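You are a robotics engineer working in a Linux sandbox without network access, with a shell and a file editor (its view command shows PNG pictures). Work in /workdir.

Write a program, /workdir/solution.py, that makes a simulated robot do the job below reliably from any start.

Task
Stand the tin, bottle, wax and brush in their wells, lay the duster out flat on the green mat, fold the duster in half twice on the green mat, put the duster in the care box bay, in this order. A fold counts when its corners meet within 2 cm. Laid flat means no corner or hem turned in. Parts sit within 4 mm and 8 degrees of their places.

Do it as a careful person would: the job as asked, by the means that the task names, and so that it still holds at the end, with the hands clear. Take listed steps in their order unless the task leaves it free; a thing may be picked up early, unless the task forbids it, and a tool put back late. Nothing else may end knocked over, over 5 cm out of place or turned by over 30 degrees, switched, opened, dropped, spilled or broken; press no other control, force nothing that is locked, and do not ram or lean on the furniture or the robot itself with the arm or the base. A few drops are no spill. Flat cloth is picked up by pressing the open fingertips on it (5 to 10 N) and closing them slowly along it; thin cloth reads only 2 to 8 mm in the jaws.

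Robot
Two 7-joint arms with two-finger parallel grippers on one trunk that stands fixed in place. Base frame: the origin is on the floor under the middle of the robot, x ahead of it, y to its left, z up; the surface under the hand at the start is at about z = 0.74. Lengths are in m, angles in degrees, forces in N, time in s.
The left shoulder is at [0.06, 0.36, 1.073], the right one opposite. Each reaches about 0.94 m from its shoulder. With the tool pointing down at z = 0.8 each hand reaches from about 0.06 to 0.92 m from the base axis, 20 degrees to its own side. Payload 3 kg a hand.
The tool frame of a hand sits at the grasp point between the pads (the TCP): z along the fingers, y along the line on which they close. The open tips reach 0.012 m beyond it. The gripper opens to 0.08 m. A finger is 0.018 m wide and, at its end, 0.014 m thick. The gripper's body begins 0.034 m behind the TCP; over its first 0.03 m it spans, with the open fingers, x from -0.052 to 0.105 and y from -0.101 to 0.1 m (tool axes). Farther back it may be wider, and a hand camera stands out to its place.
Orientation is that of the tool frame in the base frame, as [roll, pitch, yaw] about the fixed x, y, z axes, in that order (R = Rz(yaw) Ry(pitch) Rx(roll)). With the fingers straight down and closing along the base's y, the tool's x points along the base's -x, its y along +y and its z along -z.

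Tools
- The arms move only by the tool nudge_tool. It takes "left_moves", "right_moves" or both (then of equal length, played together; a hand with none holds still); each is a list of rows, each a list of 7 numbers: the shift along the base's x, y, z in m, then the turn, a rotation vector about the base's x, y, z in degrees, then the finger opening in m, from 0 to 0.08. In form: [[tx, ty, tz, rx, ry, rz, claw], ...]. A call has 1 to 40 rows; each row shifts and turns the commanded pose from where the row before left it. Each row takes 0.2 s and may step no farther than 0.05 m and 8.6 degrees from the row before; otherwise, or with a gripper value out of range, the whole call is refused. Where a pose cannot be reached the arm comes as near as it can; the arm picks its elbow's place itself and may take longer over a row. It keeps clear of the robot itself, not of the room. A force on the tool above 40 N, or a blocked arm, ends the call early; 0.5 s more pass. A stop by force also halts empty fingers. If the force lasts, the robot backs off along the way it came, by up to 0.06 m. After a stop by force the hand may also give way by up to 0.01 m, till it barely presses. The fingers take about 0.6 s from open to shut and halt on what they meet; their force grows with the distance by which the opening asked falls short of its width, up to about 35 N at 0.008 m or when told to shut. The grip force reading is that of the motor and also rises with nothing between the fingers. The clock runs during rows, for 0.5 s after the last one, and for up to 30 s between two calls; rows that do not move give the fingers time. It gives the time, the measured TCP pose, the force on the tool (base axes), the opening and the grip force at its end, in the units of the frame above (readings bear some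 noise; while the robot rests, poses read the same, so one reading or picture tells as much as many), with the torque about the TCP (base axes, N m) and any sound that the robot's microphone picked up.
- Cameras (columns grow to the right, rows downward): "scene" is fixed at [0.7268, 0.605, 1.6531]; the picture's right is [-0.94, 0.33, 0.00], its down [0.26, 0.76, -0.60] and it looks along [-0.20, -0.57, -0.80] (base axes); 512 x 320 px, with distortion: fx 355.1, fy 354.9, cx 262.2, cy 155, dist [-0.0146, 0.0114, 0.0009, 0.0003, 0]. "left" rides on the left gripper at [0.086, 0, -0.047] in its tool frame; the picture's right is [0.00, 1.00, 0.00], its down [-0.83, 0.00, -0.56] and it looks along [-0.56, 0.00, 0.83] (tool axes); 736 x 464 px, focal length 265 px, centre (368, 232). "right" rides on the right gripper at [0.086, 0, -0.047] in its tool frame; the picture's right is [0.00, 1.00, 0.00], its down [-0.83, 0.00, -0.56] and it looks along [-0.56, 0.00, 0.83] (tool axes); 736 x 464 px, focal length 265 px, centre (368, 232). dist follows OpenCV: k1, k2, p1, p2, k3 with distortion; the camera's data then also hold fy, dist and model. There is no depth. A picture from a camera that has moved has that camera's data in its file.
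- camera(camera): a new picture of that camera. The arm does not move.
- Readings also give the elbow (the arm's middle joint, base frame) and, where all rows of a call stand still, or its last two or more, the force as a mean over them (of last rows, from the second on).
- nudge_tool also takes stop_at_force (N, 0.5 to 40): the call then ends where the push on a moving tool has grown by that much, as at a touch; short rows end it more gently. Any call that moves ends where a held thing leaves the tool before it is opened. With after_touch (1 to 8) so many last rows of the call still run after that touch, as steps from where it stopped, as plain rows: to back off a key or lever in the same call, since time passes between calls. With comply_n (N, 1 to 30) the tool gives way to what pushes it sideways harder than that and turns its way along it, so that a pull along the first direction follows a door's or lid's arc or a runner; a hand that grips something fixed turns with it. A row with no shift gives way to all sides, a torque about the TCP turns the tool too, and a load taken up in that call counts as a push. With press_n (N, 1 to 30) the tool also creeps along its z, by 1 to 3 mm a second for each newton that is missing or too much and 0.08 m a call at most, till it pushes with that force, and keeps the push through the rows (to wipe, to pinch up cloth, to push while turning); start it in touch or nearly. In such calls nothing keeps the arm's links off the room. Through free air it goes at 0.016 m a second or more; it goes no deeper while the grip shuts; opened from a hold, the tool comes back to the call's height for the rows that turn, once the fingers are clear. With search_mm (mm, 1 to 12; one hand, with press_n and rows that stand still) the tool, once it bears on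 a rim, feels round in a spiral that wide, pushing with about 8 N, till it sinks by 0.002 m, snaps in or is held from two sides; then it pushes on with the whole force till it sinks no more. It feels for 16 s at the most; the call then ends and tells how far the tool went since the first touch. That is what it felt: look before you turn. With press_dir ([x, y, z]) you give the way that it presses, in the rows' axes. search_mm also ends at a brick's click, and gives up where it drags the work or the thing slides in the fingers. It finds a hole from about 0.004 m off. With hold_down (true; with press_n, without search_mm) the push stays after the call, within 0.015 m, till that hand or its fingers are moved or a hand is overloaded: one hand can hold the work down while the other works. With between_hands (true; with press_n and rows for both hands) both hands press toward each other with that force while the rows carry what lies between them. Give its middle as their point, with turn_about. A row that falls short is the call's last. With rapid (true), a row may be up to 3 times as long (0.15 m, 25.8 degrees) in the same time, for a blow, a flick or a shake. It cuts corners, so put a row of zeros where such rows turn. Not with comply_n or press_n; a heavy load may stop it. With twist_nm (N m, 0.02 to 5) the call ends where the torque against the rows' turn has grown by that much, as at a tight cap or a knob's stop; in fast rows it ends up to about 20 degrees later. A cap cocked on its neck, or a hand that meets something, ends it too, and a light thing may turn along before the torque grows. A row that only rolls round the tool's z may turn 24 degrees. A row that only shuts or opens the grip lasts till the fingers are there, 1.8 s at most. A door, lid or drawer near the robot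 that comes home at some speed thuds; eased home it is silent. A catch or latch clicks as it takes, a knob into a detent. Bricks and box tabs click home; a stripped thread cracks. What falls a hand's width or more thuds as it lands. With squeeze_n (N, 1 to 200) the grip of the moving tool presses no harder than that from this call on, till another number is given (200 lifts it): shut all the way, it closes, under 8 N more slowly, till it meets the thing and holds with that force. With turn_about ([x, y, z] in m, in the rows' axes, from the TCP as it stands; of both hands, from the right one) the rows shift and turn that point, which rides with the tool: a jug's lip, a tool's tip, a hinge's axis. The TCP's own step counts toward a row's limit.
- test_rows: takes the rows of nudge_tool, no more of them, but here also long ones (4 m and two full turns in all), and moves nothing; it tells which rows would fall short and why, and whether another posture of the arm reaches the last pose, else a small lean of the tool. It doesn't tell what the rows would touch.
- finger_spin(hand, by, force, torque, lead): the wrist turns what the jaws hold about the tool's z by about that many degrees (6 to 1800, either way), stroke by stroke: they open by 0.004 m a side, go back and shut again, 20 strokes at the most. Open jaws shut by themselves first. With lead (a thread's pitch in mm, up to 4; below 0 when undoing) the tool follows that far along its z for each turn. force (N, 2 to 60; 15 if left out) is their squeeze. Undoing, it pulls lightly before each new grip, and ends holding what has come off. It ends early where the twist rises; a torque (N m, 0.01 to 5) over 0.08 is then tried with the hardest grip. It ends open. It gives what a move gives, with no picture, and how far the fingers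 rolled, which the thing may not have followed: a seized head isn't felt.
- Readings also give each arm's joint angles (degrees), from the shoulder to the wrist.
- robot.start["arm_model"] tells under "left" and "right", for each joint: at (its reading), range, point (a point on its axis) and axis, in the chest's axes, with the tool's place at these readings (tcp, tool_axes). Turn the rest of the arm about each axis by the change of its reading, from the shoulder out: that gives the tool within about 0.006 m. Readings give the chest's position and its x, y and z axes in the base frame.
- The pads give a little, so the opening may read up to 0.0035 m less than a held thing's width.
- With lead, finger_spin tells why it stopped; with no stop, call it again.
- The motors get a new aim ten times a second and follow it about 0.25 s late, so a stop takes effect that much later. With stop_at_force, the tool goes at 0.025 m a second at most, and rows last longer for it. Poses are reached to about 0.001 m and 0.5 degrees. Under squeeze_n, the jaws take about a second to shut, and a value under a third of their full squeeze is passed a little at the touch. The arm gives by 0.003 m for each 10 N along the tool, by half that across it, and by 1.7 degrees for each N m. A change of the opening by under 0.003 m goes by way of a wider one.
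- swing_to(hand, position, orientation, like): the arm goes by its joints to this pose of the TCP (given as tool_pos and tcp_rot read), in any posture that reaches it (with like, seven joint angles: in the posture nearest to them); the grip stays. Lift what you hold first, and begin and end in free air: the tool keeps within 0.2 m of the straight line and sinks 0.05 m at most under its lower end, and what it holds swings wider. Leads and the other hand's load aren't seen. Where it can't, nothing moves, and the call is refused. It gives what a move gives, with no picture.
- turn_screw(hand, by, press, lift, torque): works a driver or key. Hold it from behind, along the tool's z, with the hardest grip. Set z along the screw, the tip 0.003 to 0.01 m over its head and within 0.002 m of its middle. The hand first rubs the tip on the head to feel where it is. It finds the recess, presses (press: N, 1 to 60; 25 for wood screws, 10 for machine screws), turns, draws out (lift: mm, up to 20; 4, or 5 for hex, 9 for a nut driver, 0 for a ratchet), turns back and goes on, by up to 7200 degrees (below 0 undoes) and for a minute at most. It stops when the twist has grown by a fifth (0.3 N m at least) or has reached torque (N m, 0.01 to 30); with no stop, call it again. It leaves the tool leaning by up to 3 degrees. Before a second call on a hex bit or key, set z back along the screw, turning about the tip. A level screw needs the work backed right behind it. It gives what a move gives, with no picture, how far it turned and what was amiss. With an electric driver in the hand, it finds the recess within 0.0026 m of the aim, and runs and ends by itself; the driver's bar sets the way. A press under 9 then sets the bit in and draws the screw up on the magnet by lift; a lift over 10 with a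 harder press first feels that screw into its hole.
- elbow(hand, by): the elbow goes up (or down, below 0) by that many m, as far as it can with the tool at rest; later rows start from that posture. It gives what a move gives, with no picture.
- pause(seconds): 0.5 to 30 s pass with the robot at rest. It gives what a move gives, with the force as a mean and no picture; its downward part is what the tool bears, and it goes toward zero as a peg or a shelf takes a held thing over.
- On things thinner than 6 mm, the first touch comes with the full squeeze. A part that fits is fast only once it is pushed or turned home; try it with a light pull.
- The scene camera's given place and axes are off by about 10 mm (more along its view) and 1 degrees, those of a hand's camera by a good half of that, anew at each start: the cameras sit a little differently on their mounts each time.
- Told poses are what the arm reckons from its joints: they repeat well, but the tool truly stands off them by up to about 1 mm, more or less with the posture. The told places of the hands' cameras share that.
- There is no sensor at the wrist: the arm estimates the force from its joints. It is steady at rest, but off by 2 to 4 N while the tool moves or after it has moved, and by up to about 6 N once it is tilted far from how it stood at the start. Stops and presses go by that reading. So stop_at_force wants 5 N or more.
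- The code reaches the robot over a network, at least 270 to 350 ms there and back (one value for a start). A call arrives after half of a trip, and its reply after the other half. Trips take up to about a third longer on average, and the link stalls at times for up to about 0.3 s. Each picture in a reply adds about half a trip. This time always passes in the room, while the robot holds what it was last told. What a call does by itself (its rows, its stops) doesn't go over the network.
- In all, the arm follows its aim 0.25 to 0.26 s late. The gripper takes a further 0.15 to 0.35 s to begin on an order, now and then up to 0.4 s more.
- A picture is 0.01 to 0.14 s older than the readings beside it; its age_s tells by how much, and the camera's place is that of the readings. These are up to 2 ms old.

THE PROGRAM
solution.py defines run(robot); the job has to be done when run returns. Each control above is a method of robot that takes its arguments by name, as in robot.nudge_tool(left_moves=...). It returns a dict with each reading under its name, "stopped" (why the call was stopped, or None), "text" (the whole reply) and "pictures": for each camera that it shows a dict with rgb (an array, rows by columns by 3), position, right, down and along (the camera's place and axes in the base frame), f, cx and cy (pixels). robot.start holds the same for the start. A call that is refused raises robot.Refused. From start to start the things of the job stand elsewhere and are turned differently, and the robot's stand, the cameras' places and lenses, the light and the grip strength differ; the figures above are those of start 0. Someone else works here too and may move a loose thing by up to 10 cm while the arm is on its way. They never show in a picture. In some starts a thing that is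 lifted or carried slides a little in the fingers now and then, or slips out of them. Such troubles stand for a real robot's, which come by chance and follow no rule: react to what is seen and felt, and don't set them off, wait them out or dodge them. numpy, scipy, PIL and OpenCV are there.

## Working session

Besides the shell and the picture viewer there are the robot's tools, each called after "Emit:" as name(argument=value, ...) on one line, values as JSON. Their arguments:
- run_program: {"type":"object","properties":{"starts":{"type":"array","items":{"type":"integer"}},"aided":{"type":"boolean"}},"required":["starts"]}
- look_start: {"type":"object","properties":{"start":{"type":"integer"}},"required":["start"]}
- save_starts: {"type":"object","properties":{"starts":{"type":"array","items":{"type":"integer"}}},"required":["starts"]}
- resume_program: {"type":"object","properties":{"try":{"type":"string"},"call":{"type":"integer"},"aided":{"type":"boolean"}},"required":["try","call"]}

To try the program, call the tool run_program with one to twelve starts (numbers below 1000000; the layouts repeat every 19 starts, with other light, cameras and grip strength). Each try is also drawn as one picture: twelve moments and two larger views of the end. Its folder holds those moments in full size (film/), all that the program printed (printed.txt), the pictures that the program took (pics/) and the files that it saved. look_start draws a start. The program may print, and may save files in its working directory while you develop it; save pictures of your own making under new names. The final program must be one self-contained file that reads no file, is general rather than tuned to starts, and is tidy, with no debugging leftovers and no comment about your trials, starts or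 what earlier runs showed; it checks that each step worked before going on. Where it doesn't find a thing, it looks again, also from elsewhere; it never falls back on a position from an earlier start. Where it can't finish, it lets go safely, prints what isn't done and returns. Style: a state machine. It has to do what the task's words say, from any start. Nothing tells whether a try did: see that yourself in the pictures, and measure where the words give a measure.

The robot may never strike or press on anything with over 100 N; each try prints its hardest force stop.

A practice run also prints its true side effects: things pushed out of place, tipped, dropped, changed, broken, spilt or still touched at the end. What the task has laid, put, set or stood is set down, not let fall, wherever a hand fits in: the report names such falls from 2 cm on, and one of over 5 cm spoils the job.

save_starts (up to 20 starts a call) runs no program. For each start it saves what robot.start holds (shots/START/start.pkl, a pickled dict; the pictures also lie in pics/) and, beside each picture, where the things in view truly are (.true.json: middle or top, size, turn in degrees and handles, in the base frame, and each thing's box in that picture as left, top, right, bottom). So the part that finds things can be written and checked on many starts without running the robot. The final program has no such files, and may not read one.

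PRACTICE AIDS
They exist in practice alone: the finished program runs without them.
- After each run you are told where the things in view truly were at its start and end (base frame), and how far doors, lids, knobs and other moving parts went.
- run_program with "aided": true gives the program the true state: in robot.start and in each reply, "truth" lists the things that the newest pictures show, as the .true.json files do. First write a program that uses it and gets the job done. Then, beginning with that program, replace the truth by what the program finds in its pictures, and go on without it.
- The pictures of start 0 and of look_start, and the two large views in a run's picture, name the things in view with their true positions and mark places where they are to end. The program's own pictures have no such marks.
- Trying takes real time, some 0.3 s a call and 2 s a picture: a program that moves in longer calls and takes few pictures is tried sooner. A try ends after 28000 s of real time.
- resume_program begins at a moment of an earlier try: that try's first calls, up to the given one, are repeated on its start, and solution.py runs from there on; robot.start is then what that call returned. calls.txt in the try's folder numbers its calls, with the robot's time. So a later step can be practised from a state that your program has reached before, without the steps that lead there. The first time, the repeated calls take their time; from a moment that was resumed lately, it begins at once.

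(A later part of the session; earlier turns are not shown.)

```bash
cd /workdir; cat src/h_cloth.py
```

```text
# ------------------------------------------------------------------ holding the duster

# How to pinch: the opening, the TCP's way in from the edge, the layers under the fingers, and
# the least width which tells that they are all held.
Bite = namedtuple("Bite", "jaw inset layers least press anchor", defaults=(8, 0))
Hold = namedtuple("Hold", "pose bite slide", defaults=(np.zeros(3),))
TIP_BITE = Bite(0.045, 0.022, 2, 0.0008)
HEM_BITE = Bite(0.04, 0.012, 1, 0.0008)
FOLD_BITES = (Bite(0.05, 0.0, 1, 0.0015), Bite(0.04, 0.013, 2, 0.002, 8, 1.2))
SPINE_BITE = Bite(0.04, 0.012, 4, 0.002, 8, 1.2)
LEAST_SPAN = 0.17
LAY_Z = TABLE_Z + 0.03
V = {}  # DEV


def edge_hold(p, outward, prefer, bite):
    """The hold whose jaws close across an edge at p, with its yaw nearest to the one given."""
    return Hold(Pose(p - bite.inset * outward, tool(prefer + wrap(bearing(outward) + 90 - prefer, 180))), bite, -bite.anchor * bite.jaw / 2 * outward)


def yaw_of(pose):
    return tilt_and_yaw(pose.R)[1]


def on_tiptoe(pose, jaw, z):
    """The pose, raised or lowered until the lowest point of the hand is at this height."""
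    return raised(pose, z - placed(pose, hand_points(jaw))[:, 2].min())


class Cloth:
    """Sees the duster, pinches it up, carries it and lets it go."""

    def __init__(self, bench):
        self.bench, self.arms = bench, bench.arms
        self.outline = None
        self.holds = {}
        self.missed = []

    def on_mat(self, x, y, z=TABLE_Z):
        """A point given from the middle of the mat, along its edges as seen from the robot."""
        return at_height(placed(self.bench.mat, (x, y, 0)), z)

    def obstacles(self):
        return Planner(self.bench.box, self.bench.parts, None).obstacles(None)

    def look(self, spot=None):
        """Take the duster's outline from straight above."""
        spot = self.on_mat(-0.08, 0) if spot is None else spot
        for aside in (*ASIDE, (0, 0.35, 0), (0, -0.25, 0)):
            hand = "left" if (spot + aside)[1] > max(0.0, self.bench.mat.p[1] + 0.2) else "right"
            view = self.bench.look(hand, eye_pose(spot + aside, 180, 0, 0.42))
            try:
                self.outline = Outline(view, spot + aside)
            except Setback:
                continue
            log('outline', self.outline.area / SQUARE ** 2, self.outline.whole, [(np.round(c.p[:2], 3).tolist(), round(c.angle), np.round(c.runs, 2).tolist(), round(c.blunt * 1000)) for c in self.outline.corners()]); log_cloth(self.bench.robot)  # DEV
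            if self.outline.whole:
                return self.outline
            spot = at_height(self.outline.middle - [0.09, 0, 0], TABLE_Z)
        raise Setback("the duster is not wholly in sight")

    def reaching(self, hand, p, yaw):
        """The pose with the least lean at which the hand gets to a point."""
        heading, obstacles = bearing(p - shoulder(hand)), self.obstacles()
        for lean, swerve in itertools.product(range(0, 61, 3), (0, 15, -15, 30, -30)):
            pose = Pose(p, tool(yaw, lean, heading + swerve))
            if within_reach(hand, pose, 0.005) and gap_to(obstacles, placed(pose, HAND_BODY)) > 0.008:
                return pose
        raise Setback("the way for the duster is out of reach")

    def touching(self, hold):
        """The pose of a hold when the fingertips are just over the cloth."""
        ground = ground_level(self.bench.box, hold.pose.p)
        return on_tiptoe(hold.pose, hold.bite.jaw, ground + 0.002 + 0.0008 * hold.bite.layers)

    def workable(self, holds):
        """The holds, leaning about their closing lines no more than reach and room ask; or None."""
        obstacles, choices = self.obstacles(), {h: [] for h in holds}
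        for (hand, (pose, bite, slide)), lean in itertools.product(holds.items(), (0, 9, -9, 18, -18, 27, -27)):
            hold = Hold(Pose(pose.p, turn(lean * pose.R[:, 1]) @ pose.R), bite, slide)
            low = self.touching(hold)
            if within_reach(hand, low, 0.005) and gap_to(obstacles, placed(low, hand_points(bite.jaw))) > 0.002:
                choices[hand].append((lean ** 2, hold, low))
        for choice in sorted(itertools.product(*choices.values()), key=lambda c: sum(cost for cost, _, _ in c)):
            poses = {h: low for h, (_, _, low) in zip(holds, choice)}
            if len(holds) == 1 or (cdist(*map(arm_balls, poses, poses.values())).min() > LEAST_SPAN - 0.005
                                   and self.arms.can_follow(*self.arms.overhead(**poses))):
                return {h: hold for h, (_, hold, _) in zip(holds, choice)}

    def misses_at(self, p):
        return sum(norm((p - spot)[:2]) < 0.035 for spot in self.missed)

    def pinch(self, holds):
        """Press open fingertips on the cloth and close them slowly, after a last look at it.

        Fingers that straddle a narrow tip stay just clear of the bare mat instead.
        """
        arms = self.arms
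        self.missed += [hold.pose.p for hold in holds.values()]
        arms.park(*[h for h in HANDS if h not in holds])
        above = {h: Pose(at_height(hold.pose.p, 0.84), hold.pose.R) for h, hold in holds.items()}
        arms.move(*arms.overhead(**above), *[still(h) for h in holds])
        low, pressing = {}, []
        for hand, hold in holds.items():
            close = Outline(self.bench.picture(hand), hold.pose.p, 0.1)
            shift = self.outline.correction(close, hold.pose.p)
            low[hand] = Pose(self.touching(hold).p + shift, hold.pose.R)
            tips = placed(hold.pose, [(0, s * (hold.bite.jaw / 2 + 0.005), 0) for s in (1, -1)])
            log('shift', hand, shift * 1000, [round(self.outline.depth(p) * 1000) for p in tips], 'lean', round(norm(tilt_and_yaw(hold.pose.R)[0])))  # DEV
            if max(map(self.outline.depth, tips)) > 0.008 and hold.bite.press:
                pressing.append(hand)
        arms.move({**{h: at_height(low[h].p, 0.82) for h in holds}, **{h + "_jaw": holds[h].bite.jaw for h in holds}, "rows": 2},
                  {h: raised(low[h], 0.012) for h in holds}, {**low, "step": 0.004}, step=0.02)
        self.holds = holds
        self.close([h for h in holds if h not in pressing], -0.0015)
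        self.close(pressing, 0, press_n=hold.bite.press)
        log('pinched', [arms.width(h) * 1000 for h in holds], pressing); log_cloth(self.bench.robot)  # DEV
        arms.feel({h: raised(arms.aim[h], 0.03) for h in holds}, *[still(h) for h in holds], step=0.01)
        log('lifted', [arms.width(h) * 1000 for h in holds])  # DEV
        self.missed[-len(holds):] = [hold.pose.p for h, hold in holds.items() if arms.width(h) < 0.0008]
        if min(map(arms.width, holds)) < 0.0008:
            raise Setback("the fingers took up no cloth")

    def close(self, hands, settle, **options):
        """Shut jaws at an even pace: the rows creep, so that none of them waits for the fingers."""
        if hands:
            start = {h: raised(self.arms.aim[h], settle) for h in hands}
            count = int(min(self.holds[h].bite.jaw for h in hands) / V.get('pace', 0.004))
            self.arms.move({**start, "rows": 3}, *[
                {**{h: placed(start[h], (V.get('creep', 0.0003) * (k % 2), 0, 0)) + k / count * self.holds[h].slide for h in hands},
                 **{h + "_jaw": (1 - k / count) * self.holds[h].bite.jaw for h in hands}} for k in range(1, count + 1)],
                {**dict.fromkeys(hands), "rows": 4}, **options)

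    def carry(self, way, step=0.035):
        """Go through way points that map hands to a point and a yaw, leaning as needed."""
        arms = self.arms
        arms.move(*[{h: goal if isinstance(goal, Pose) else self.reaching(h, *goal) for h, goal in point.items()}
                    for point in way], step=step)
        arms.aim.update({h: arms.pose(h) for h in self.holds})
        if any(arms.width(h) < hold.bite.least for h, hold in self.holds.items()):
            raise Setback("the duster is not fully in the jaws")

    def let_go(self, ahead=None):
        """Open the jaws; with a way ahead, stroke the hem that they held out flat."""
        arms, holds = self.arms, self.holds
        arms.move({**{h + "_jaw": V.get('open', 0.025) for h in holds}, "rows": 4})
        self.holds = {}
        if ahead is not None:
            log_cloth(self.bench.robot)  # DEV
            arms.feel(*[{h: self.skimming(h, arms.aim[h].p + s * HEM_BITE.jaw * ahead) for h in holds}
                        for s in (0, V.get('sweep', 1))], step=0.015)
        arms.move({h: raised(arms.aim[h], 0.08) for h in holds}, step=0.025)
        log_cloth(self.bench.robot)  # DEV

    def skimming(self, hand, p):
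        """The pose in which the hand passes as low over the cloth as it can."""
        try:
            pose = self.reaching(hand, at_height(p, LAY_Z), yaw_of(self.arms.aim[hand]))
        except Setback:
            pose = self.arms.aim[hand]
        return on_tiptoe(pose, 0.025, TABLE_Z + V.get('skim', 0.004))

    def put_down(self):
        """Lay whatever the hands still hold of the duster down, and open them."""
        arms = self.arms
        if not self.holds:
            return
        holding = [h for h in self.holds if arms.width(h) > 0.0008]
        if len(holding) == 1 and arms.aim[holding[0]].p[2] > 0.87:
            self.holds = {holding[0]: self.holds[holding[0]]}
            arms.park(OTHER[holding[0]])
            return self.draw_out()
        if holding:
            arms.feel({h: at_height(arms.aim[h].p, LAY_Z + 0.005) for h in holding}, step=0.02)
        self.let_go()

    def draw_out(self):
        """Hang the duster from the one hand that holds it, and draw it out across the mat."""
        (hand,) = self.holds
        now, yaw = self.arms.aim[hand], -90 * SIDE[hand]
        line = np.clip(0.57 - self.bench.mat.p[0], -0.08, 0.0)
        start = self.on_mat(line, 0.2, 1.16)
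        end = self.on_mat(line - 0.03, -0.22 if hand == "right" else 0.0, LAY_Z)
        self.carry([{hand: (at_height(now.p, max(0.9, now.p[2])), yaw_of(now))},
                    {hand: (at_height((now.p + start) / 2, 1.17), yaw)}, {hand: (start, yaw)}], 0.045)
        self.carry([{hand: (start + s * (end - start), yaw)} for s in np.linspace(0, 1, 6)[1:]])
        self.let_go()


# ------------------------------------------------------------------ laying the duster out

# A way to lift the duster by both hands; `aside` is how far left of them its middle will hang.
Lift = namedtuple("Lift", "worth holds is_hem aside")


class Spreading:
    """Opens the duster by hanging it between both hands, at last by the two ends of one hem."""

    def __init__(self, cloth):
        self.cloth, self.arms = cloth, cloth.arms
        self.last_held = None

    def choose(self):
        """The most promising lift that the hands can make, or None."""
        cloth = self.cloth
        for lift in sorted((*self.hem_lifts(), *self.tip_lifts()), key=lambda lift: -lift.worth):
            left, right = (lift.holds[h].pose.p for h in HANDS)
            if abs(wrap(bearing(left - right) - 90)) < 80 and max(map(cloth.misses_at, (left, right))) < 3:
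                holds = cloth.workable(lift.holds)
                if holds:
                    return lift._replace(holds=holds)

    def step(self):
        cloth, outline = self.cloth, self.cloth.outline
        self.arms.park("left")
        lift = self.choose()
        if lift:
            log('ACT', 'hem' if lift.is_hem else 'tip', *[h.pose.p[:2] for h in lift.holds.values()], round(lift.worth, 3))  # DEV
            return self.lay_by_two(lift)
        tips = sorted(outline.tips(), key=lambda p: 0.1 * cloth.misses_at(p) - norm(p - outline.middle))
        for hand, p, flip in itertools.product(("right", "left"), tips, (1, -1)):
            holds = cloth.workable({hand: self.tip_hold(p, unit(outline.jut(p)), flip)})
            if holds:
                log('ACT drag', p[:2])  # DEV
                cloth.pinch(holds)
                cloth.draw_out()
                cloth.missed, self.last_held = [], None
                return
        raise Setback("the duster is out of reach")

    def tip_hold(self, p, outward, flip=1):
        """The hold whose jaws close across a tip of the duster; deeper where one has failed."""
        inset = TIP_BITE.inset + 0.012 * self.cloth.misses_at(p - TIP_BITE.inset * outward)
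        return Hold(Pose(p - inset * outward, tool(bearing(-flip * outward))), TIP_BITE)

    def hem_hold(self, hand, p, outward):
        """The hold whose jaws close across a hem; deeper where one has failed."""
        more = 0.008 * self.cloth.misses_at(p)
        return edge_hold(p, outward, -90 * SIDE[hand], HEM_BITE._replace(jaw=HEM_BITE.jaw + more, inset=HEM_BITE.inset + more))

    def is_last_fold(self, *points):
        """Whether points lie along the line that the duster last hung from, doubled."""
        return self.last_held is not None and self.cloth.outline.area < 0.8 * SQUARE ** 2 and (
            cdist(points, np.linspace(*self.last_held, 20)).min(1).max() < 0.07)

    def hem_lifts(self):
        """Lifts by two points of a long stretch of hem that starts at a square corner."""
        outline, best = self.cloth.outline, V.get('margin', 0.016)
        for corner in filter(is_square, outline.corners()):
            for arm, run, side in zip(corner.arms, corner.runs, (1, -1)):
                along = unit(outline.nearest(corner.p + min(run, SQUARE) * arm) - corner.p)
                outward = -side * left_of(along)
                if run > SQUARE + 0.02 or self.is_last_fold(corner.p, corner.p + run * along):
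                    continue
                for first, last in itertools.product({best, 0.016}, min(run, SQUARE) - np.arange(0.016, 0.12, 0.0145)):
                    ends = [corner.p + first * along, outline.nearest(corner.p + last * along)]
                    if last - first > LEAST_SPAN and outline.depth(ends[1] - 0.036 * outward) > 0.003:
                        worth = (0.5 - abs(first - best) - abs(SQUARE - best - last) - 0.04 * outward[0]
                                 - 0.04 * sum(map(self.cloth.misses_at, ends)))
                        yield Lift(worth, {h: self.hem_hold(h, p, outward) for h, p in zip(HANDS, sorted(ends, key=lambda p: -p[1]))},
                                   True, np.sign(along[1]) * (SQUARE - first - last) / 2)

    def tip_lifts(self):
        """Lifts by two tips of the edge, the more like the ends of one hem the better."""
        outline = self.cloth.outline
        corners = list(filter(is_square, outline.corners()))
        for ends in itertools.combinations(outline.tips(), 2):
            ends = sorted(ends, key=lambda p: -p[1])
            along, span, holds = unit(ends[0] - ends[1]), norm(ends[0] - ends[1]), {}
            if span < LEAST_SPAN + 0.02 or self.is_last_fold(*ends):
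                continue
            worth = min(span, 0.25, 0.56 - span)
            for hand, p in zip(HANDS, ends):
                holds[hand] = self.tip_hold(p, unit(unit(outline.jut(p)) + SIDE[hand] * along))
                worth += 2 * norm(outline.jut(p)) - 0.03 * self.cloth.misses_at(p)
                for corner in corners:
                    k = int(np.argmin([SIDE[hand] * arm @ along for arm in corner.arms]))
                    arm = corner.arms[k]
                    if norm(corner.p - p) < 0.015 and outline.area > 0.33 * SQUARE ** 2 and -SIDE[hand] * arm @ along > 0.8:
                        holds[hand] = self.hem_hold(hand, corner.p + 0.016 * arm, (2 * k - 1) * left_of(arm))
                        worth += 0.03
            yield Lift(worth, holds, False, 0.0)

    def pull_taut(self, heading):
        """Draw the hands apart until the duster between them pulls."""
        arms, across = self.arms, compass(heading + 90)
        room = 0.38 - norm(arms.aim["left"].p - arms.aim["right"].p)
        arms.feel({h: arms.aim[h].p + SIDE[h] * room / 2 * across for h in HANDS}, step=V.get('pull', 0.002), stop_at_force=6)
        log('taut', norm(arms.pose("left").p - arms.pose("right").p), bool(arms.reading['stopped']), arms.reading['left_ft_force'], arms.reading['right_ft_force'])  # DEV
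        return norm(arms.pose("left").p - arms.pose("right").p) - 0.006

    def lay_by_two(self, lift):
        """Hang the duster between both hands and lay it down, moving away from the robot."""
        cloth, arms, mat = self.cloth, self.arms, self.cloth.bench.mat
        cloth.pinch(lift.holds)
        cloth.missed = []
        left, right = (arms.pose(h).p for h in HANDS)
        span, ahead = norm(left - right) - 0.003, bearing(mat.R[:, 0])

        def pair(middle, z, heading):
            return {h: (at_height(middle + SIDE[h] * span / 2 * compass(heading + 90), z),
                        heading - 90 * SIDE[h]) for h in HANDS}

        near = np.clip(0.42 - mat.p[0], 0.022 - MAT_HALF, 0.05 - MAT_HALF) - 0.03 * (not lift.is_hem)
        aside = np.clip(norm((mat.p - shoulder("left"))[:2]) - 0.76, 0, 0.02) - lift.aside
        depth = SQUARE - 0.03
        start, top = cloth.on_mat(near - 0.06, aside), TABLE_Z + depth + 0.035
        middle, heading = (left + right) / 2, bearing(left - right) - 90
        rise = [{h: Pose(p, arms.aim[h].R) for h, (p, _) in pair(middle, 0.82, heading).items()}]
        rise += [pair(middle + s * (start - middle), min(top + 0.02, 0.87 + 0.45 * s), heading + s * (ahead - heading))
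                 for s in (0.35, 0.6, 0.8, 1)]
        cloth.carry(rise, 0.04)
        if not lift.is_hem:
            span = self.pull_taut(ahead)
            depth *= min(1, (SQUARE - 0.025) / span)
            aside = min(aside, 0.155 - span / 2)
            cloth.carry([pair(start, top, ahead)])
        log('hanging', span); log_cloth(cloth.bench.robot)  # DEV
        end, top = cloth.on_mat(near + depth, aside), TABLE_Z + depth + 0.035
        cloth.carry([pair(start + s * (end - start), top + s * (LAY_Z - top), ahead)
                     for s in np.linspace(0, 1, 8)], 0.03)
        self.last_held = [arms.aim[h].p for h in HANDS]
        cloth.let_go(compass(ahead) if lift.is_hem else None)


# ------------------------------------------------------------------ folding and stowing the duster

class Folding:
    """Folds the duster by lifting it along its middle and laying the two halves down together."""

    def __init__(self, cloth):
        self.cloth, self.arms = cloth, cloth.arms

    def lies_folded(self, folds):
        """Whether the outline is that of the duster with so many neat folds."""
        outline = self.cloth.outline
        ring = outline.quadrangle()
        sides = np.linalg.norm(ring - np.roll(ring, -1, 0), axis=1)
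        wanted = SQUARE / np.array([(1, 1), (1, 2), (2, 2)][folds] * 2)
        log('sides', folds, (sides - wanted) * 1000, outline.area / np.prod(wanted[:2]), 'corner gaps', [round(-outline.depth(p) * 1000) for p in ring])  # DEV
        if folds == 0:
            return (abs(sides - wanted).max() < 0.014 and outline.area > 0.945 * SQUARE ** 2
                    and min(map(outline.depth, ring)) > -0.011)
        return abs(sides - wanted).max() < 0.02 and abs(outline.area / np.prod(wanted[:2]) - 1) < 0.12

    def lies_on_mat(self):
        mat = self.cloth.bench.mat
        return abs((self.cloth.outline.points - mat.p) @ mat.R)[:, :2].max() < MAT_HALF

    def side_points(self, share):
        """Points on the right and the left edge, this share of the way from the near edge."""
        near_left, near_right, far_right, far_left = self.cloth.outline.quadrangle()
        return near_right + share * (far_right - near_right), near_left + share * (far_left - near_left)

    def first_holds(self):
        """Holds near both ends of the line that halves the flat duster, or None."""
        right, left = self.side_points(0.5 + V.get('bias1', 0))
        along = unit(left - right)
        return self.cloth.workable({h: edge_hold(p - SIDE[h] * V.get('in1', 0.035) * along, left_of(along), -90 * SIDE[h], V.get('bite1', FOLD_BITES[0]))
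                                    for h, p in zip(HANDS, (left, right))})

    def lay_hanging(self, length, foot, ahead, drag):
        """Lift the duster by the fold that is held, and lay it down with its hems at the foot."""
        cloth, starts = self.cloth, {h: self.arms.pose(h) for h in self.cloth.holds}
        middle = np.mean([pose.p for pose in starts.values()], 0)
        yaws = {h: yaw_of(pose) + wrap(bearing(ahead) + 90 - yaw_of(pose), 180) for h, pose in starts.items()}
        top = TABLE_Z + RIM_Z * (foot[2] > TABLE_Z) + length + 0.04

        def held_at(p):
            return {h: (p + SIDE[h] * max(0, norm(pose.p - middle) - 0.001) * left_of(ahead), yaws[h]) for h, pose in starts.items()}

        foot = foot - drag * ahead
        cloth.carry([{h: (at_height(pose.p, top), yaw_of(pose)) for h, pose in starts.items()}], 0.025)
        dev_pic(cloth.bench.robot, 'scene'); log('hanging', [self.arms.width(h) * 1000 for h in starts]); log_cloth(cloth.bench.robot)  # DEV
        cloth.carry([held_at(at_height(foot, top))] + [
            held_at(foot + (length + drag) * (1 - s) * ahead + (0.018 + length * s ** V.get('pow', 0.8)) * UP)
            for s in np.linspace(1, 0, 7)], 0.025)
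        log('laid'); log_cloth(cloth.bench.robot)  # DEV
        cloth.let_go()
        dev_pic(cloth.bench.robot, 'scene')  # DEV

    def fold_once(self, holds):
        cloth, mat = self.cloth, self.cloth.bench.mat
        cloth.pinch(holds)
        near = np.clip(0.45 - mat.p[0], 0.05 - MAT_HALF, 0.08 - MAT_HALF)
        self.lay_hanging((SQUARE - holds["left"].bite.jaw) / 2, cloth.on_mat(near, 0), mat.R[:, 0], V.get('drag1', 0.06))

    def fold_again(self):
        """Scoop up both layers of the left end, and take them over to the right one."""
        cloth, arms = self.cloth, self.arms
        right, left = self.side_points(V.get('s', 0.44))
        across, bite = unit(right - left), V.get('bite2', FOLD_BITES[1])
        hold = edge_hold(left, -across, 0, bite)
        self.scoop(left, -across, bite)
        start = placed(arms.pose("right"), (0, 0, 0.012))
        end = right - (bite.inset + bite.jaw / 2 - V.get('bias2', 0.0)) * across - V.get('biasx', 0.003) * left_of(across)

        def tips_at(p, lean):
            R = turn(lean * left_of(across)) @ hold.pose.R
            return {"right": Pose(p - 0.012 * R[:, 2], R)}

        def arch(s):
            p = start + (s + (1 - np.cos(np.pi * s)) / 2) / 2 * (end - start) + V.get('over', 0) * max(0, np.sin(2 * np.pi * (s - 0.5))) * (s > 0.5) * across
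            return tips_at(at_height(p, TABLE_Z + 0.004 + V.get('endz', 0.01) * s + V.get('arch', 0.045) * np.sin(np.pi * s)), np.interp(s, (0, 0.15, 0.5, 0.7, 1), (0, 0.2 * V.get('peak', 25), V.get('peak', 25), V.get('peak', 25), V.get('lean', 25))))

        cloth.carry([arch(s) for s in np.linspace(0, 0.6, 7)[1:]], 0.025)
        log('hanging', [arms.width('right') * 1000]); log_cloth(cloth.bench.robot)  # DEV
        cloth.carry([arch(s) for s in np.linspace(0.6, 1, 6)[1:]], 0.025)
        dev_pic(cloth.bench.robot, 'right'); log('laid'); log_cloth(cloth.bench.robot)  # DEV
        cloth.holds = {}
        arms.move({**tips_at(at_height(end + V.get('o1', 0.012) * across, TABLE_Z + 0.004 + V.get('endz', 0.01) + V.get('z1', 0)), V.get('lean', 25)), "right_jaw": V.get('open2', 0.02), "rows": 4})
        dev_pic(cloth.bench.robot, 'right'); log('opened'); log_cloth(cloth.bench.robot)  # DEV
        arms.move(tips_at(at_height(end + V.get('sw', 0.06) * across, TABLE_Z + 0.004 + V.get('endz', 0.01) + V.get('z2', 0)), V.get('lean', 25)),
                  tips_at(at_height(end + 0.06 * across, 0.83), 0), step=0.015)
        dev_pic(cloth.bench.robot, 'right')  # DEV

    def scoop(self, p, outward, bite):
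        """Pin the layers with one finger, while the other one pushes their edge up."""
        hold = edge_hold(p, outward, 0, bite)
        self.cloth.pinch({"right": hold._replace(pose=Pose(hold.pose.p, turn(V.get('tip', 2) * left_of(outward)) @ hold.pose.R))})

    def stow(self):
        """Hang the folded duster from its last fold, and lay it down in the bay the same way up."""
        cloth, box, share = self.cloth, self.cloth.bench.box, V.get('ss', 0.45)
        hems, spine = self.side_points(share)
        width, bite = norm(spine - hems), V.get('bite4', SPINE_BITE)
        self.scoop(spine, unit(spine - hems), bite)
        length = width - bite.inset - bite.jaw / 2
        foot = placed(box, BAY_MIDDLE + [(share - 0.5) * SQUARE / 2, -width / 2, 0])
        if V.get('low'):
            ahead, start = box.R[:, 1], self.arms.pose("right").p
            yaw, z = bearing(box.R[:, 0]), TABLE_Z + V['low']
            cloth.carry([{"right": (at_height(start + 0.04 * ahead, z), yaw)}, {"right": (at_height(foot + 0.02 * ahead, z), yaw)}], 0.025)
            dev_pic(cloth.bench.robot, 'scene'); log('hanging', [self.arms.width('right') * 1000]); log_cloth(cloth.bench.robot)  # DEV
            cloth.carry([{"right": (at_height(foot + (length - 0.02) * ahead, z - 0.01), yaw)}, {"right": (foot + (length + 0.01) * ahead + 0.02 * UP, yaw)}], 0.025)
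            log('laid'); log_cloth(cloth.bench.robot)  # DEV
            return cloth.let_go()
        self.lay_hanging(length, foot, box.R[:, 1], V.get('drag4', 0.02))

    def lies_in_bay(self):
        box = self.cloth.bench.box
        x, y, _ = ((self.cloth.outline.points - box.p) @ box.R).T
        return x.min() > BOX_WALL - BOX_HALF[0] and x.max() < INSERT_X and abs(y).max() < BOX_HALF[1] - BOX_WALL
```

```bash
cd /workdir; cat src/a_head.py src/b_arms.py src/devbase.py src/i_job.py src/x3.py
```

```text
import copy
import itertools
from collections import namedtuple

import cv2
import numpy as np
from scipy import ndimage
from scipy.spatial import ConvexHull, cKDTree
from scipy.spatial.distance import cdist
from scipy.spatial.transform import Rotation

HANDS = ("left", "right")
SIDE = {"left": 1, "right": -1}
OTHER = {"left": "right", "right": "left"}
TABLE_Z = 0.74
UP = np.array([0.0, 0.0, 1.0])


class Setback(Exception):
    """A step did not work; the state machine looks again and goes on from what it sees."""


# ------------------------------------------------------------------ geometry

Pose = namedtuple("Pose", "p R")
DOWN = np.diag([-1.0, 1.0, -1.0])


def turn(vector):
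    """Rotation matrix of a rotation vector in degrees."""
    return Rotation.from_rotvec(np.asarray(vector, float), degrees=True).as_matrix()


def turn_of(R):
    return Rotation.from_matrix(R).as_rotvec(degrees=True)


def compass(angle):
    return np.array([np.cos(np.radians(angle)), np.sin(np.radians(angle)), 0.0])


def bearing(v):
    return float(np.degrees(np.arctan2(v[1], v[0])))


def wrap(angle, period=360.0):
    return (angle + period / 2) % period - period / 2


def norm(v):
    return float(np.linalg.norm(v))


def unit(v):
    return np.asarray(v, float) / max(norm(v), 1e-9)


def at_height(p, z):
    return np.array([p[0], p[1], z])


def placed(pose, points):
    """Points given in the frame of a pose, in the base frame."""
    return pose.p + np.asarray(points) @ pose.R.T


def chain(a, b):
    """Pose b, given in the frame of pose a, in the base frame."""
    return Pose(placed(a, b.p), a.R @ b.R)


def inverse(pose):
    return Pose(-pose.p @ pose.R, pose.R.T)


def level_pose(x, y, yaw, z=TABLE_Z):
    return Pose(np.array([x, y, z]), turn(yaw * UP))


def tool(yaw, lean=0.0, heading=None):
    """Tool turned by yaw from straight down, its fingers then swung by lean towards heading.

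    At yaw 0 the jaws close along y and the camera is on the robot's side.  With the heading
    left out, a positive lean lowers the camera and a negative one raises it.
    """
    heading = yaw if heading is None else heading
    return turn(lean * compass(heading - 90)) @ turn(yaw * UP) @ DOWN


def tilt_and_yaw(R):
    axis = np.cross(-UP, R[:, 2])
    tilt = unit(axis) * np.degrees(np.arctan2(norm(axis), -R[2, 2]))
    return tilt, bearing(-(turn(-tilt) @ R)[:, 0])


# ------------------------------------------------------------------ arms

UPPER_ARM, FOREARM, WRIST_OFFSET, WRIST_TO_TCP = 0.3266, 0.3928, 0.088, 0.207


def shoulder(hand):
    return np.array([0.06, 0.36 * SIDE[hand], 1.073])


def wrist_of(hand, pose):
    """The wrist centre: on a ring round the tool's axis, on the side of the shoulder."""
    z = pose.R[:, 2]
    ring = pose.p - WRIST_TO_TCP * z
    home = shoulder(hand) - ring
    return ring + WRIST_OFFSET * unit(home - (home @ z) * z)


def spare_reach(hand, pose):
    return UPPER_ARM + FOREARM - norm(wrist_of(hand, pose) - shoulder(hand))


def unwound_yaw(hand, pose):
    """Tilt and yaw of a pose, the yaw on the branch that the last joint can reach."""
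    tilt, yaw = tilt_and_yaw(pose.R)
    middle = bearing(pose.p - shoulder(hand)) - 45 * SIDE[hand]
    return tilt, middle + wrap(yaw - middle)


def blend(hand, a, b, shares):
    (tilt_a, yaw_a), (tilt_b, yaw_b) = unwound_yaw(hand, a), unwound_yaw(hand, b)
    return [Pose(a.p + s * (b.p - a.p),
                 turn(tilt_a + s * (tilt_b - tilt_a)) @ tool(yaw_a + s * (yaw_b - yaw_a)))
            for s in shares]


def swept_angle(hand, a, b):
    poses = blend(hand, a, b, np.linspace(0, 1, 9))
    return 8 * max(norm(turn_of(v.R @ u.R.T)) for u, v in zip(poses, poses[1:]))


def elbow_of(hand, wrist):
    """The elbow when it stands straight above the line from the shoulder to the wrist."""
    line = wrist - shoulder(hand)
    along = np.clip((norm(line) ** 2 + UPPER_ARM ** 2 - FOREARM ** 2) / (2 * norm(line)),
                    -UPPER_ARM, UPPER_ARM)
    lift = unit(np.cross(np.cross(line, UP), line)) * np.sqrt(UPPER_ARM ** 2 - along ** 2)
    return shoulder(hand) + along * unit(line) + lift


def within_reach(hand, pose, spare=0.002):
    roll = unwound_yaw(hand, pose)[1] - bearing(pose.p - shoulder(hand)) + 45 * SIDE[hand]
    return spare < spare_reach(hand, pose) < 0.5 and abs(roll) < 155


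def raised(pose, by):
    return Pose(pose.p + by * UP, pose.R)


def still(hand, rows=2):
    """A way point that lets the arm settle."""
    return {hand: None, "rows": rows}


PARK = {h: Pose(np.array([0.4, 0.58 * SIDE[h], 1.02]), tool(-45 * SIDE[h])) for h in HANDS}
PARK_JOINTS = [-33, -21, 0, 149, 0, 53, -78]
CLEAR_Z = 0.9


class Arms:
    """Turns way points into rows, and keeps the newest readings and the commanded poses."""

    def __init__(self, robot):
        self.robot = robot
        self.reading = robot.start
        self.aim = {h: self.pose(h) for h in HANDS}
        self.jaw = {h: float(np.clip(self.width(h), 0, 0.08)) for h in HANDS}

    def pose(self, hand):
        R = Rotation.from_euler("xyz", self.reading[hand + "_tcp_rot"], degrees=True).as_matrix()
        return Pose(np.array(self.reading[hand + "_tool_pos"], float), R)

    def width(self, hand):
        return self.reading[hand + "_width"]

    def _rows(self, way, step, degrees):
        hands = [h for h in HANDS if any(h in point or h + "_jaw" in point for point in way)]
        aim, jaw, rows = dict(self.aim), dict(self.jaw), {h + "_moves": [] for h in hands}
        for point in way:
            goal = {h: aim[h] if point.get(h) is None else point[h] for h in hands}
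            goal = {h: g if isinstance(g, Pose) else Pose(np.array(g, float), aim[h].R)
                    for h, g in goal.items()}
            count = max(max(norm(goal[h].p - aim[h].p) / point.get("step", step),
                            swept_angle(h, aim[h], goal[h]) / degrees) for h in hands)
            count = max(int(np.ceil(count - 1e-6)), point.get("rows", 1))
            for h in hands:
                jaw[h] = float(np.clip(point.get(h + "_jaw", jaw[h]), 0, 0.08))
                poses = blend(h, aim[h], goal[h], np.linspace(0, 1, count + 1))
                rows[h + "_moves"] += [
                    [*map(float, v.p - u.p), *map(float, turn_of(v.R @ u.R.T)), jaw[h]]
                    for u, v in zip(poses, poses[1:])]
                aim[h] = goal[h]
        return rows, {h: aim[h] for h in hands}, jaw

    def feel(self, *way, step=0.049, **options):
        """Go through the way points; gives why the move was stopped, or None.

        A way point maps "left" and "right" to a pose or a position, "left_jaw" and
        "right_jaw" to an opening, and may set its own "step" and least number of "rows".
        """
        rows, aim, self.jaw = self._rows(way, step, 8.3)
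        for first in range(0, max(map(len, rows.values())), 40):
            part = {name: moves[first:first + 40] for name, moves in rows.items()}
            self.reading = self.robot.nudge_tool(**part, **options)
            if self.reading["stopped"]:
                break
        for h in HANDS if self.reading["stopped"] else aim:
            now = self.pose(h)
            as_asked = not self.reading["stopped"] and "press_n" not in options and (
                norm(now.p - aim[h].p) < 0.003 and norm(turn_of(now.R @ aim[h].R.T)) < 1.5)
            self.aim[h] = aim[h] if as_asked else now
        return self.reading["stopped"]

    def move(self, *way, **options):
        """Like feel, for a move that has to arrive."""
        goals = self._rows(way, 1, 180)[1]
        stopped = self.feel(*way, **options)
        if stopped:
            raise Setback(stopped)
        for hand, goal in goals.items():
            if norm(self.pose(hand).p - goal.p) > 0.012:
                raise Setback(f"the {hand} arm fell short")

    def can_follow(self, *way):
        rows = self._rows([{h: point[h] for h in HANDS if h in point} for point in way], 0.3, 45)[0]
        return "short" not in self.robot.test_rows(**rows)["text"]

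    def overhead(self, **goals):
        """Way points that take hands to their goals over the top of everything on the table."""
        def lifted(poses):
            return {h: raised(poses[h], max(0.0, CLEAR_Z - poses[h].p[2])) for h in goals}

        return [lifted(self.aim), lifted(goals), goals]

    def park(self, *hands):
        """Move hands out of the way, and untwist their arms there."""
        away = {h: PARK[h] for h in hands if norm(self.aim[h].p - PARK[h].p) > 0.02}
        if away:
            self.feel(*self.overhead(**away))
        for hand in hands:
            joints = np.array(self.reading[hand + "_joint angles"])
            if abs(joints - PARK_JOINTS).max() > 30:
                angles = Rotation.from_matrix(PARK[hand].R).as_euler("xyz", degrees=True)
                self.reading = self.robot.swing_to(
                    hand=hand, position=PARK[hand].p.tolist(), orientation=angles.tolist(),
                    like=PARK_JOINTS)
                self.aim[hand] = self.pose(hand)


import os, re, time, pickle
def log(*a):
    with open('log.txt','a') as f: f.write(' '.join(str(np.round(x,4).tolist()) if isinstance(x,(np.ndarray,float)) else str(x) for x in a)+'\n')
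def start_no(): return int(re.findall(r'start(\d+)',os.getcwd())[-1])
class Spy:
    def __init__(s,robot):
        s.r=robot; s.start=robot.start; s.Refused=robot.Refused; s.n=0; s.last=robot.start; s.truth={}; s.note(robot.start); s.t0=time.time()
    def note(s,o):
        for t in o.get('truth',[]): s.truth[t['name']]=t
    def __getattr__(s,name):
        def f(**k):
            o=getattr(s.r,name)(**k); s.n+=1; s.note(o)
            if name=='camera':
                d=s.truth.get('duster')
                import glob
                fs=sorted(glob.glob('pics/*.png'))
                log(f"#{s.n} pic {os.path.basename(fs[-1]) if fs else ''}")
                if fs:
                    with open('shots.pkl','ab') as g: pickle.dump(dict(file=fs[-1],n=s.n,truth=dict(s.truth),now=[t['name'] for t in o.get('truth',[])],jaw=s.last.get(k['camera']+'_width',0.08)),g)
            elif name=='test_rows':
                if 'short' in o['text']: log(f"#{s.n} test",o['text'][:200])
            else:
                s.last=o
                for h in HANDS:
                    if h+'_moves' in k or name!='nudge_tool':
                        log(f"#{s.n} t={o['t']} r={time.time()-s.t0:.0f} {h} {o[h+'_tool_pos']} rot {o[h+'_tcp_rot']} F {o[h+'_ft_force']} w {o[h+'_width']} q {[round(x) for x in o[h+'_joint angles']]}",{a:b for a,b in k.items() if 'moves' not in a} or '',o['stopped'] or '')
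            return o
        return f

TN={'tin':'dubbin tin','bottle':'oil bottle','wax':'wax block','brush':'horsehair brush'}
def off_truth(robot,part,pose):
    t=robot.truth.get(TN[part.name])
    if pose is None or t is None: return None if pose is None else np.round(pose.p,4).tolist()
    c=placed(pose,part.middle); return 'ERR',np.round((c-t['centre'])*1e3,1).tolist()+([] if part.is_round else [round(wrap(bearing(pose.R[:,0])-t['yaw']-90,180),1)])+([] if pose.R[2,2]>0.9 else ['LYING'])
def log_cloth(robot):
    d=robot.truth.get('duster')
    if d:
        c=np.array(d['own_corners']); D=np.linalg.norm(c[:,None]-c,axis=2)*1e3
        log('   TRUE',d['lies_open'],d['own_corners'],'top',d['top_z'],'' if np.sort(D.ravel())[7]>60 else f'all {D.max():.0f}' if D.max()<100 else f'pairs {np.sort(D.ravel())[4:8:2].round()}')
def dev_pic(robot,c): robot.camera(camera=c)
def restore(B,d):
    B.errors,B.casts,mat,box=pickle.load(open(f'/workdir/runs/{d}/cal.dev','rb')); B.mat,B.box=Pose(*mat),Pose(*box)
def pop_variant():
    L=open('/workdir/queue.txt').read().strip().split('\n'); open('/workdir/queue.txt','w').write('\n'.join(L[1:])+'\n'); log('VARIANT',L[0]); print(L[0]); return {**dict(skip=1,setbacks=1,layings=0),**eval('dict('+L[0]+')')}
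def variant():
    L=eval(open('/workdir/variants.txt').read()); v={**L.get('all',{}),**L.get(start_no(),{})}; log('VARIANT',v); return v


# ------------------------------------------------------------------ the job

MOST_SETBACKS, MOST_LAYINGS = 40, 40


class Job:
    """The state machine: each state does one step, and gives the state that comes next."""

    def __init__(self, robot):
        self.robot, self.arms = robot, Arms(robot)
        self.bench = Bench(robot, self.arms)
        self.cloth = Cloth(self.bench)
        self.spreading, self.folding = Spreading(self.cloth), Folding(self.cloth)
        self.seating = None
        self.folds, self.stowed = 0, False
        self.setbacks = self.layings = 0

    def run(self):
        state = self.survey
        while state:
            try:
                state = state()
            except (Setback, self.robot.Refused) as trouble:
                print(f"Setback: {trouble}")
                log('SETBACK', trouble)  # DEV
                self.setbacks += 1
                if self.setbacks >= V.get('setbacks', 99): return  # DEV
                state = self.recover if self.setbacks < MOST_SETBACKS else self.give_up
                if self.setbacks > MOST_SETBACKS + 2:
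                    state = self.report

    def survey(self):
        if V.get('exp'): restore(self.bench, V['run']); exec(open('/workdir/src/' + V['exp']).read(), {**globals(), 'job': self, 'A': self.arms, 'C': self.cloth, 'F': self.folding, 'robot': self.robot}); return None  # DEV
        if V.get('run'): restore(self.bench, V['run']); self.folds = V.get('folds', 0); self.bench.seated = set(PARTS); return self.judge_duster  # DEV
        self.bench.survey(self.setbacks)
        if V.get('skip'): self.bench.seated = set(PARTS); self.bench.parts = {}; return self.judge_duster  # DEV
        return self.choose_part

    def review(self):
        if V.get('skip'): return self.finish if self.stowed else self.judge_duster  # DEV
        self.bench.overview(self.setbacks)
        return self.choose_part

    def choose_part(self):
        for name, part in PARTS.items():
            if name not in self.bench.seated:
                if name not in self.bench.parts:
                    raise Setback(f"the {name} is not in sight")
                self.seating = Seating(self.bench, part)
                return self.pick_part
        if V.get('parts'): return self.finish  # DEV
        return self.finish if self.stowed else self.judge_duster

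    def pick_part(self):
        self.seating.pick()
        return self.carry_part

    def carry_part(self):
        self.seating.carry()
        return self.seat_part

    def seat_part(self):
        self.seating.set_down()
        return self.review

    def judge_duster(self):
        """Look at the duster, and go on from how it truly lies."""
        self.cloth.look()
        folding = self.folding
        if self.folds == 2 and (folding.lies_folded(2) or V.get('run') and self.cloth.outline.area < 0.03 and min(map(self.cloth.outline.depth, self.cloth.outline.quadrangle())) > -0.025):
            return self.stow_duster
        self.folds = min(self.folds, 1)
        if self.folds == 1 and folding.lies_folded(1):
            return self.fold_again
        if self.folds and V.get('once'): return None  # DEV
        self.folds = 0
        if folding.lies_folded(0) and folding.lies_on_mat() and folding.first_holds():
            return self.fold_once
        if self.layings >= V.get('layings', 99): return None  # DEV
        return self.spread_duster if self.layings < MOST_LAYINGS else self.give_up

    def spread_duster(self):
        self.layings += 1
        self.spreading.step()
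        return self.judge_duster

    def fold_once(self):
        log('ACT fold1')  # DEV
        if V.get('nofold'): return None  # DEV
        self.folding.fold_once(self.folding.first_holds())
        self.folds = 1
        return self.judge_duster

    def fold_again(self):
        log('ACT fold2')  # DEV
        self.folding.fold_again()
        self.folds = 2
        return self.judge_duster

    def stow_duster(self):
        log('ACT stow')  # DEV
        if V.get('nostow'): return None  # DEV
        self.folding.stow()
        return self.check_bay

    def check_bay(self):
        self.cloth.look(placed(self.bench.box, BAY_MIDDLE - [0.04, 0, FLOOR_Z]))
        if not (self.folding.lies_in_bay() and self.folding.lies_folded(2)):
            self.folds = 0
            if V: return None  # DEV
            raise Setback("the duster does not lie folded in the bay")
        self.stowed = True
        return self.review

    def recover(self):
        """Set down what the hands hold, and lift them clear for a new look."""
        self.free_hands()
        return self.survey if self.bench.mat is None else self.review

    def free_hands(self):
        if self.seating:
            self.seating.put_back()
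        self.cloth.put_down()
        low = {h: raised(pose, 0.07) for h, pose in self.arms.aim.items() if pose.p[2] < 0.85}
        if low:
            self.arms.feel(low, step=0.02)

    def give_up(self):
        self.free_hands()
        return self.finish

    def finish(self):
        self.arms.park(*HANDS)
        return self.report

    def report(self):
        undone = [f"the {name} is not in its well" for name in PARTS if name not in self.bench.seated]
        if not self.stowed:
            undone += [f"the duster has {self.folds} of its 2 folds and is not stowed in the bay"]
        print("Not done: " + "; ".join(undone) if undone else "The job is done.")


def run(robot):
    robot = Spy(robot); V.update(variant() if robot.start['t'] < 1 else pop_variant())  # DEV
    Job(robot).run()
def rel(msg):
    dev_pic(robot,'right'); c=np.array(robot.truth['duster']['own_corners']); log('STEP',msg,'w',round(A.width('right')*1e3,1),'z',round((A.pose('right').p[2]-.74)*1e3,1),((c-c0)*1e3).round().astype(int).tolist(),round(cdist(c,c).max()*1e3))
def grip(p,out,J,lean,press,anchor,z=0.0045):
    global c0
    R=turn(lean*left_of(out))@tool(wrap(bearing(out)+90,180))
    pose=on_tiptoe(Pose(p,R),J,TABLE_Z+z)
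    A.move(*A.overhead(right=raised(pose,0.05)),{'right_jaw':J,'rows':3})
    A.move({'right':raised(pose,0.012)},{'right':pose,'step':0.004},step=0.02)
    c0=np.array(robot.truth['duster']['own_corners'])
    opt=dict(press_n=press,press_dir=[0,0,-1]) if press else {}
    A.feel({'right':None,'rows':4},**opt); rel(f'pressed J{J} lean{lean} press{press} anchor{anchor}')
    s=A.aim['right']; n=int(J/0.004)
    for ks in (range(1,n//2+1),range(n//2+1,n+1)):
        A.feel(*[{'right':s.p-anchor*k/n*J/2*out+0.0003*(k%2)*left_of(out),'right_jaw':(1-k/n)*J} for k in ks],{'right':None,'rows':2},**opt); rel('closed')
    C.holds={'right':Hold(pose,Bite(J,0,4,0.001))}
def drag(way):
    for k,(p,yaw) in enumerate(way):
        C.carry([{'right':(p,yaw)}],0.025)
        if k in (0,len(way)-2): rel('drag')
    C.let_go(); rel('released')
C.look(); nl,nr,fr,fl=C.outline.quadrangle(); box=C.bench.box; bay=placed(box,BAY_MIDDLE); X,Y=box.R[:,0],box.R[:,1]
if V['kind']=='edge':
    J,g,lean,press,anchor=V['cfg']; out=unit(nl-nr); p=nl+V.get('ss',0.45)*(fl-nl)
    grip(p+(g-J/2)*out,out,J,lean,press,anchor); L=0.155-(J-g); foot=bay-0.0775*Y-0.007*X; z=TABLE_Z+V.get('low',0.07); st=A.pose('right').p
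    drag([(at_height(st+0.04*Y,z),0),(at_height(foot+0.02*Y,z),0),(at_height(foot+(L-0.02)*Y,z-0.01),0),(foot+(L+0.005)*Y+0.02*UP,0)])
else:
    J,inset,zz,press=V['cfg']; d=unit(fl-nr)
    grip(fl-inset*d,left_of(d),J,0,press,0,zz); z=TABLE_Z+V.get('low',0.07); st=A.pose('right').p; yaw=yaw_of(A.aim['right']); D=unit(X+Y)
    end=bay+(0.11-inset)*D
    drag([(at_height(st+0.03*d,z),yaw),(at_height(end-0.19*D,z),yaw),(at_height(end-0.04*D,z-0.01),yaw),(end+0.02*UP,yaw)])
C.look(placed(box,BAY_MIDDLE-[0.04,0,FLOOR_Z]))
```

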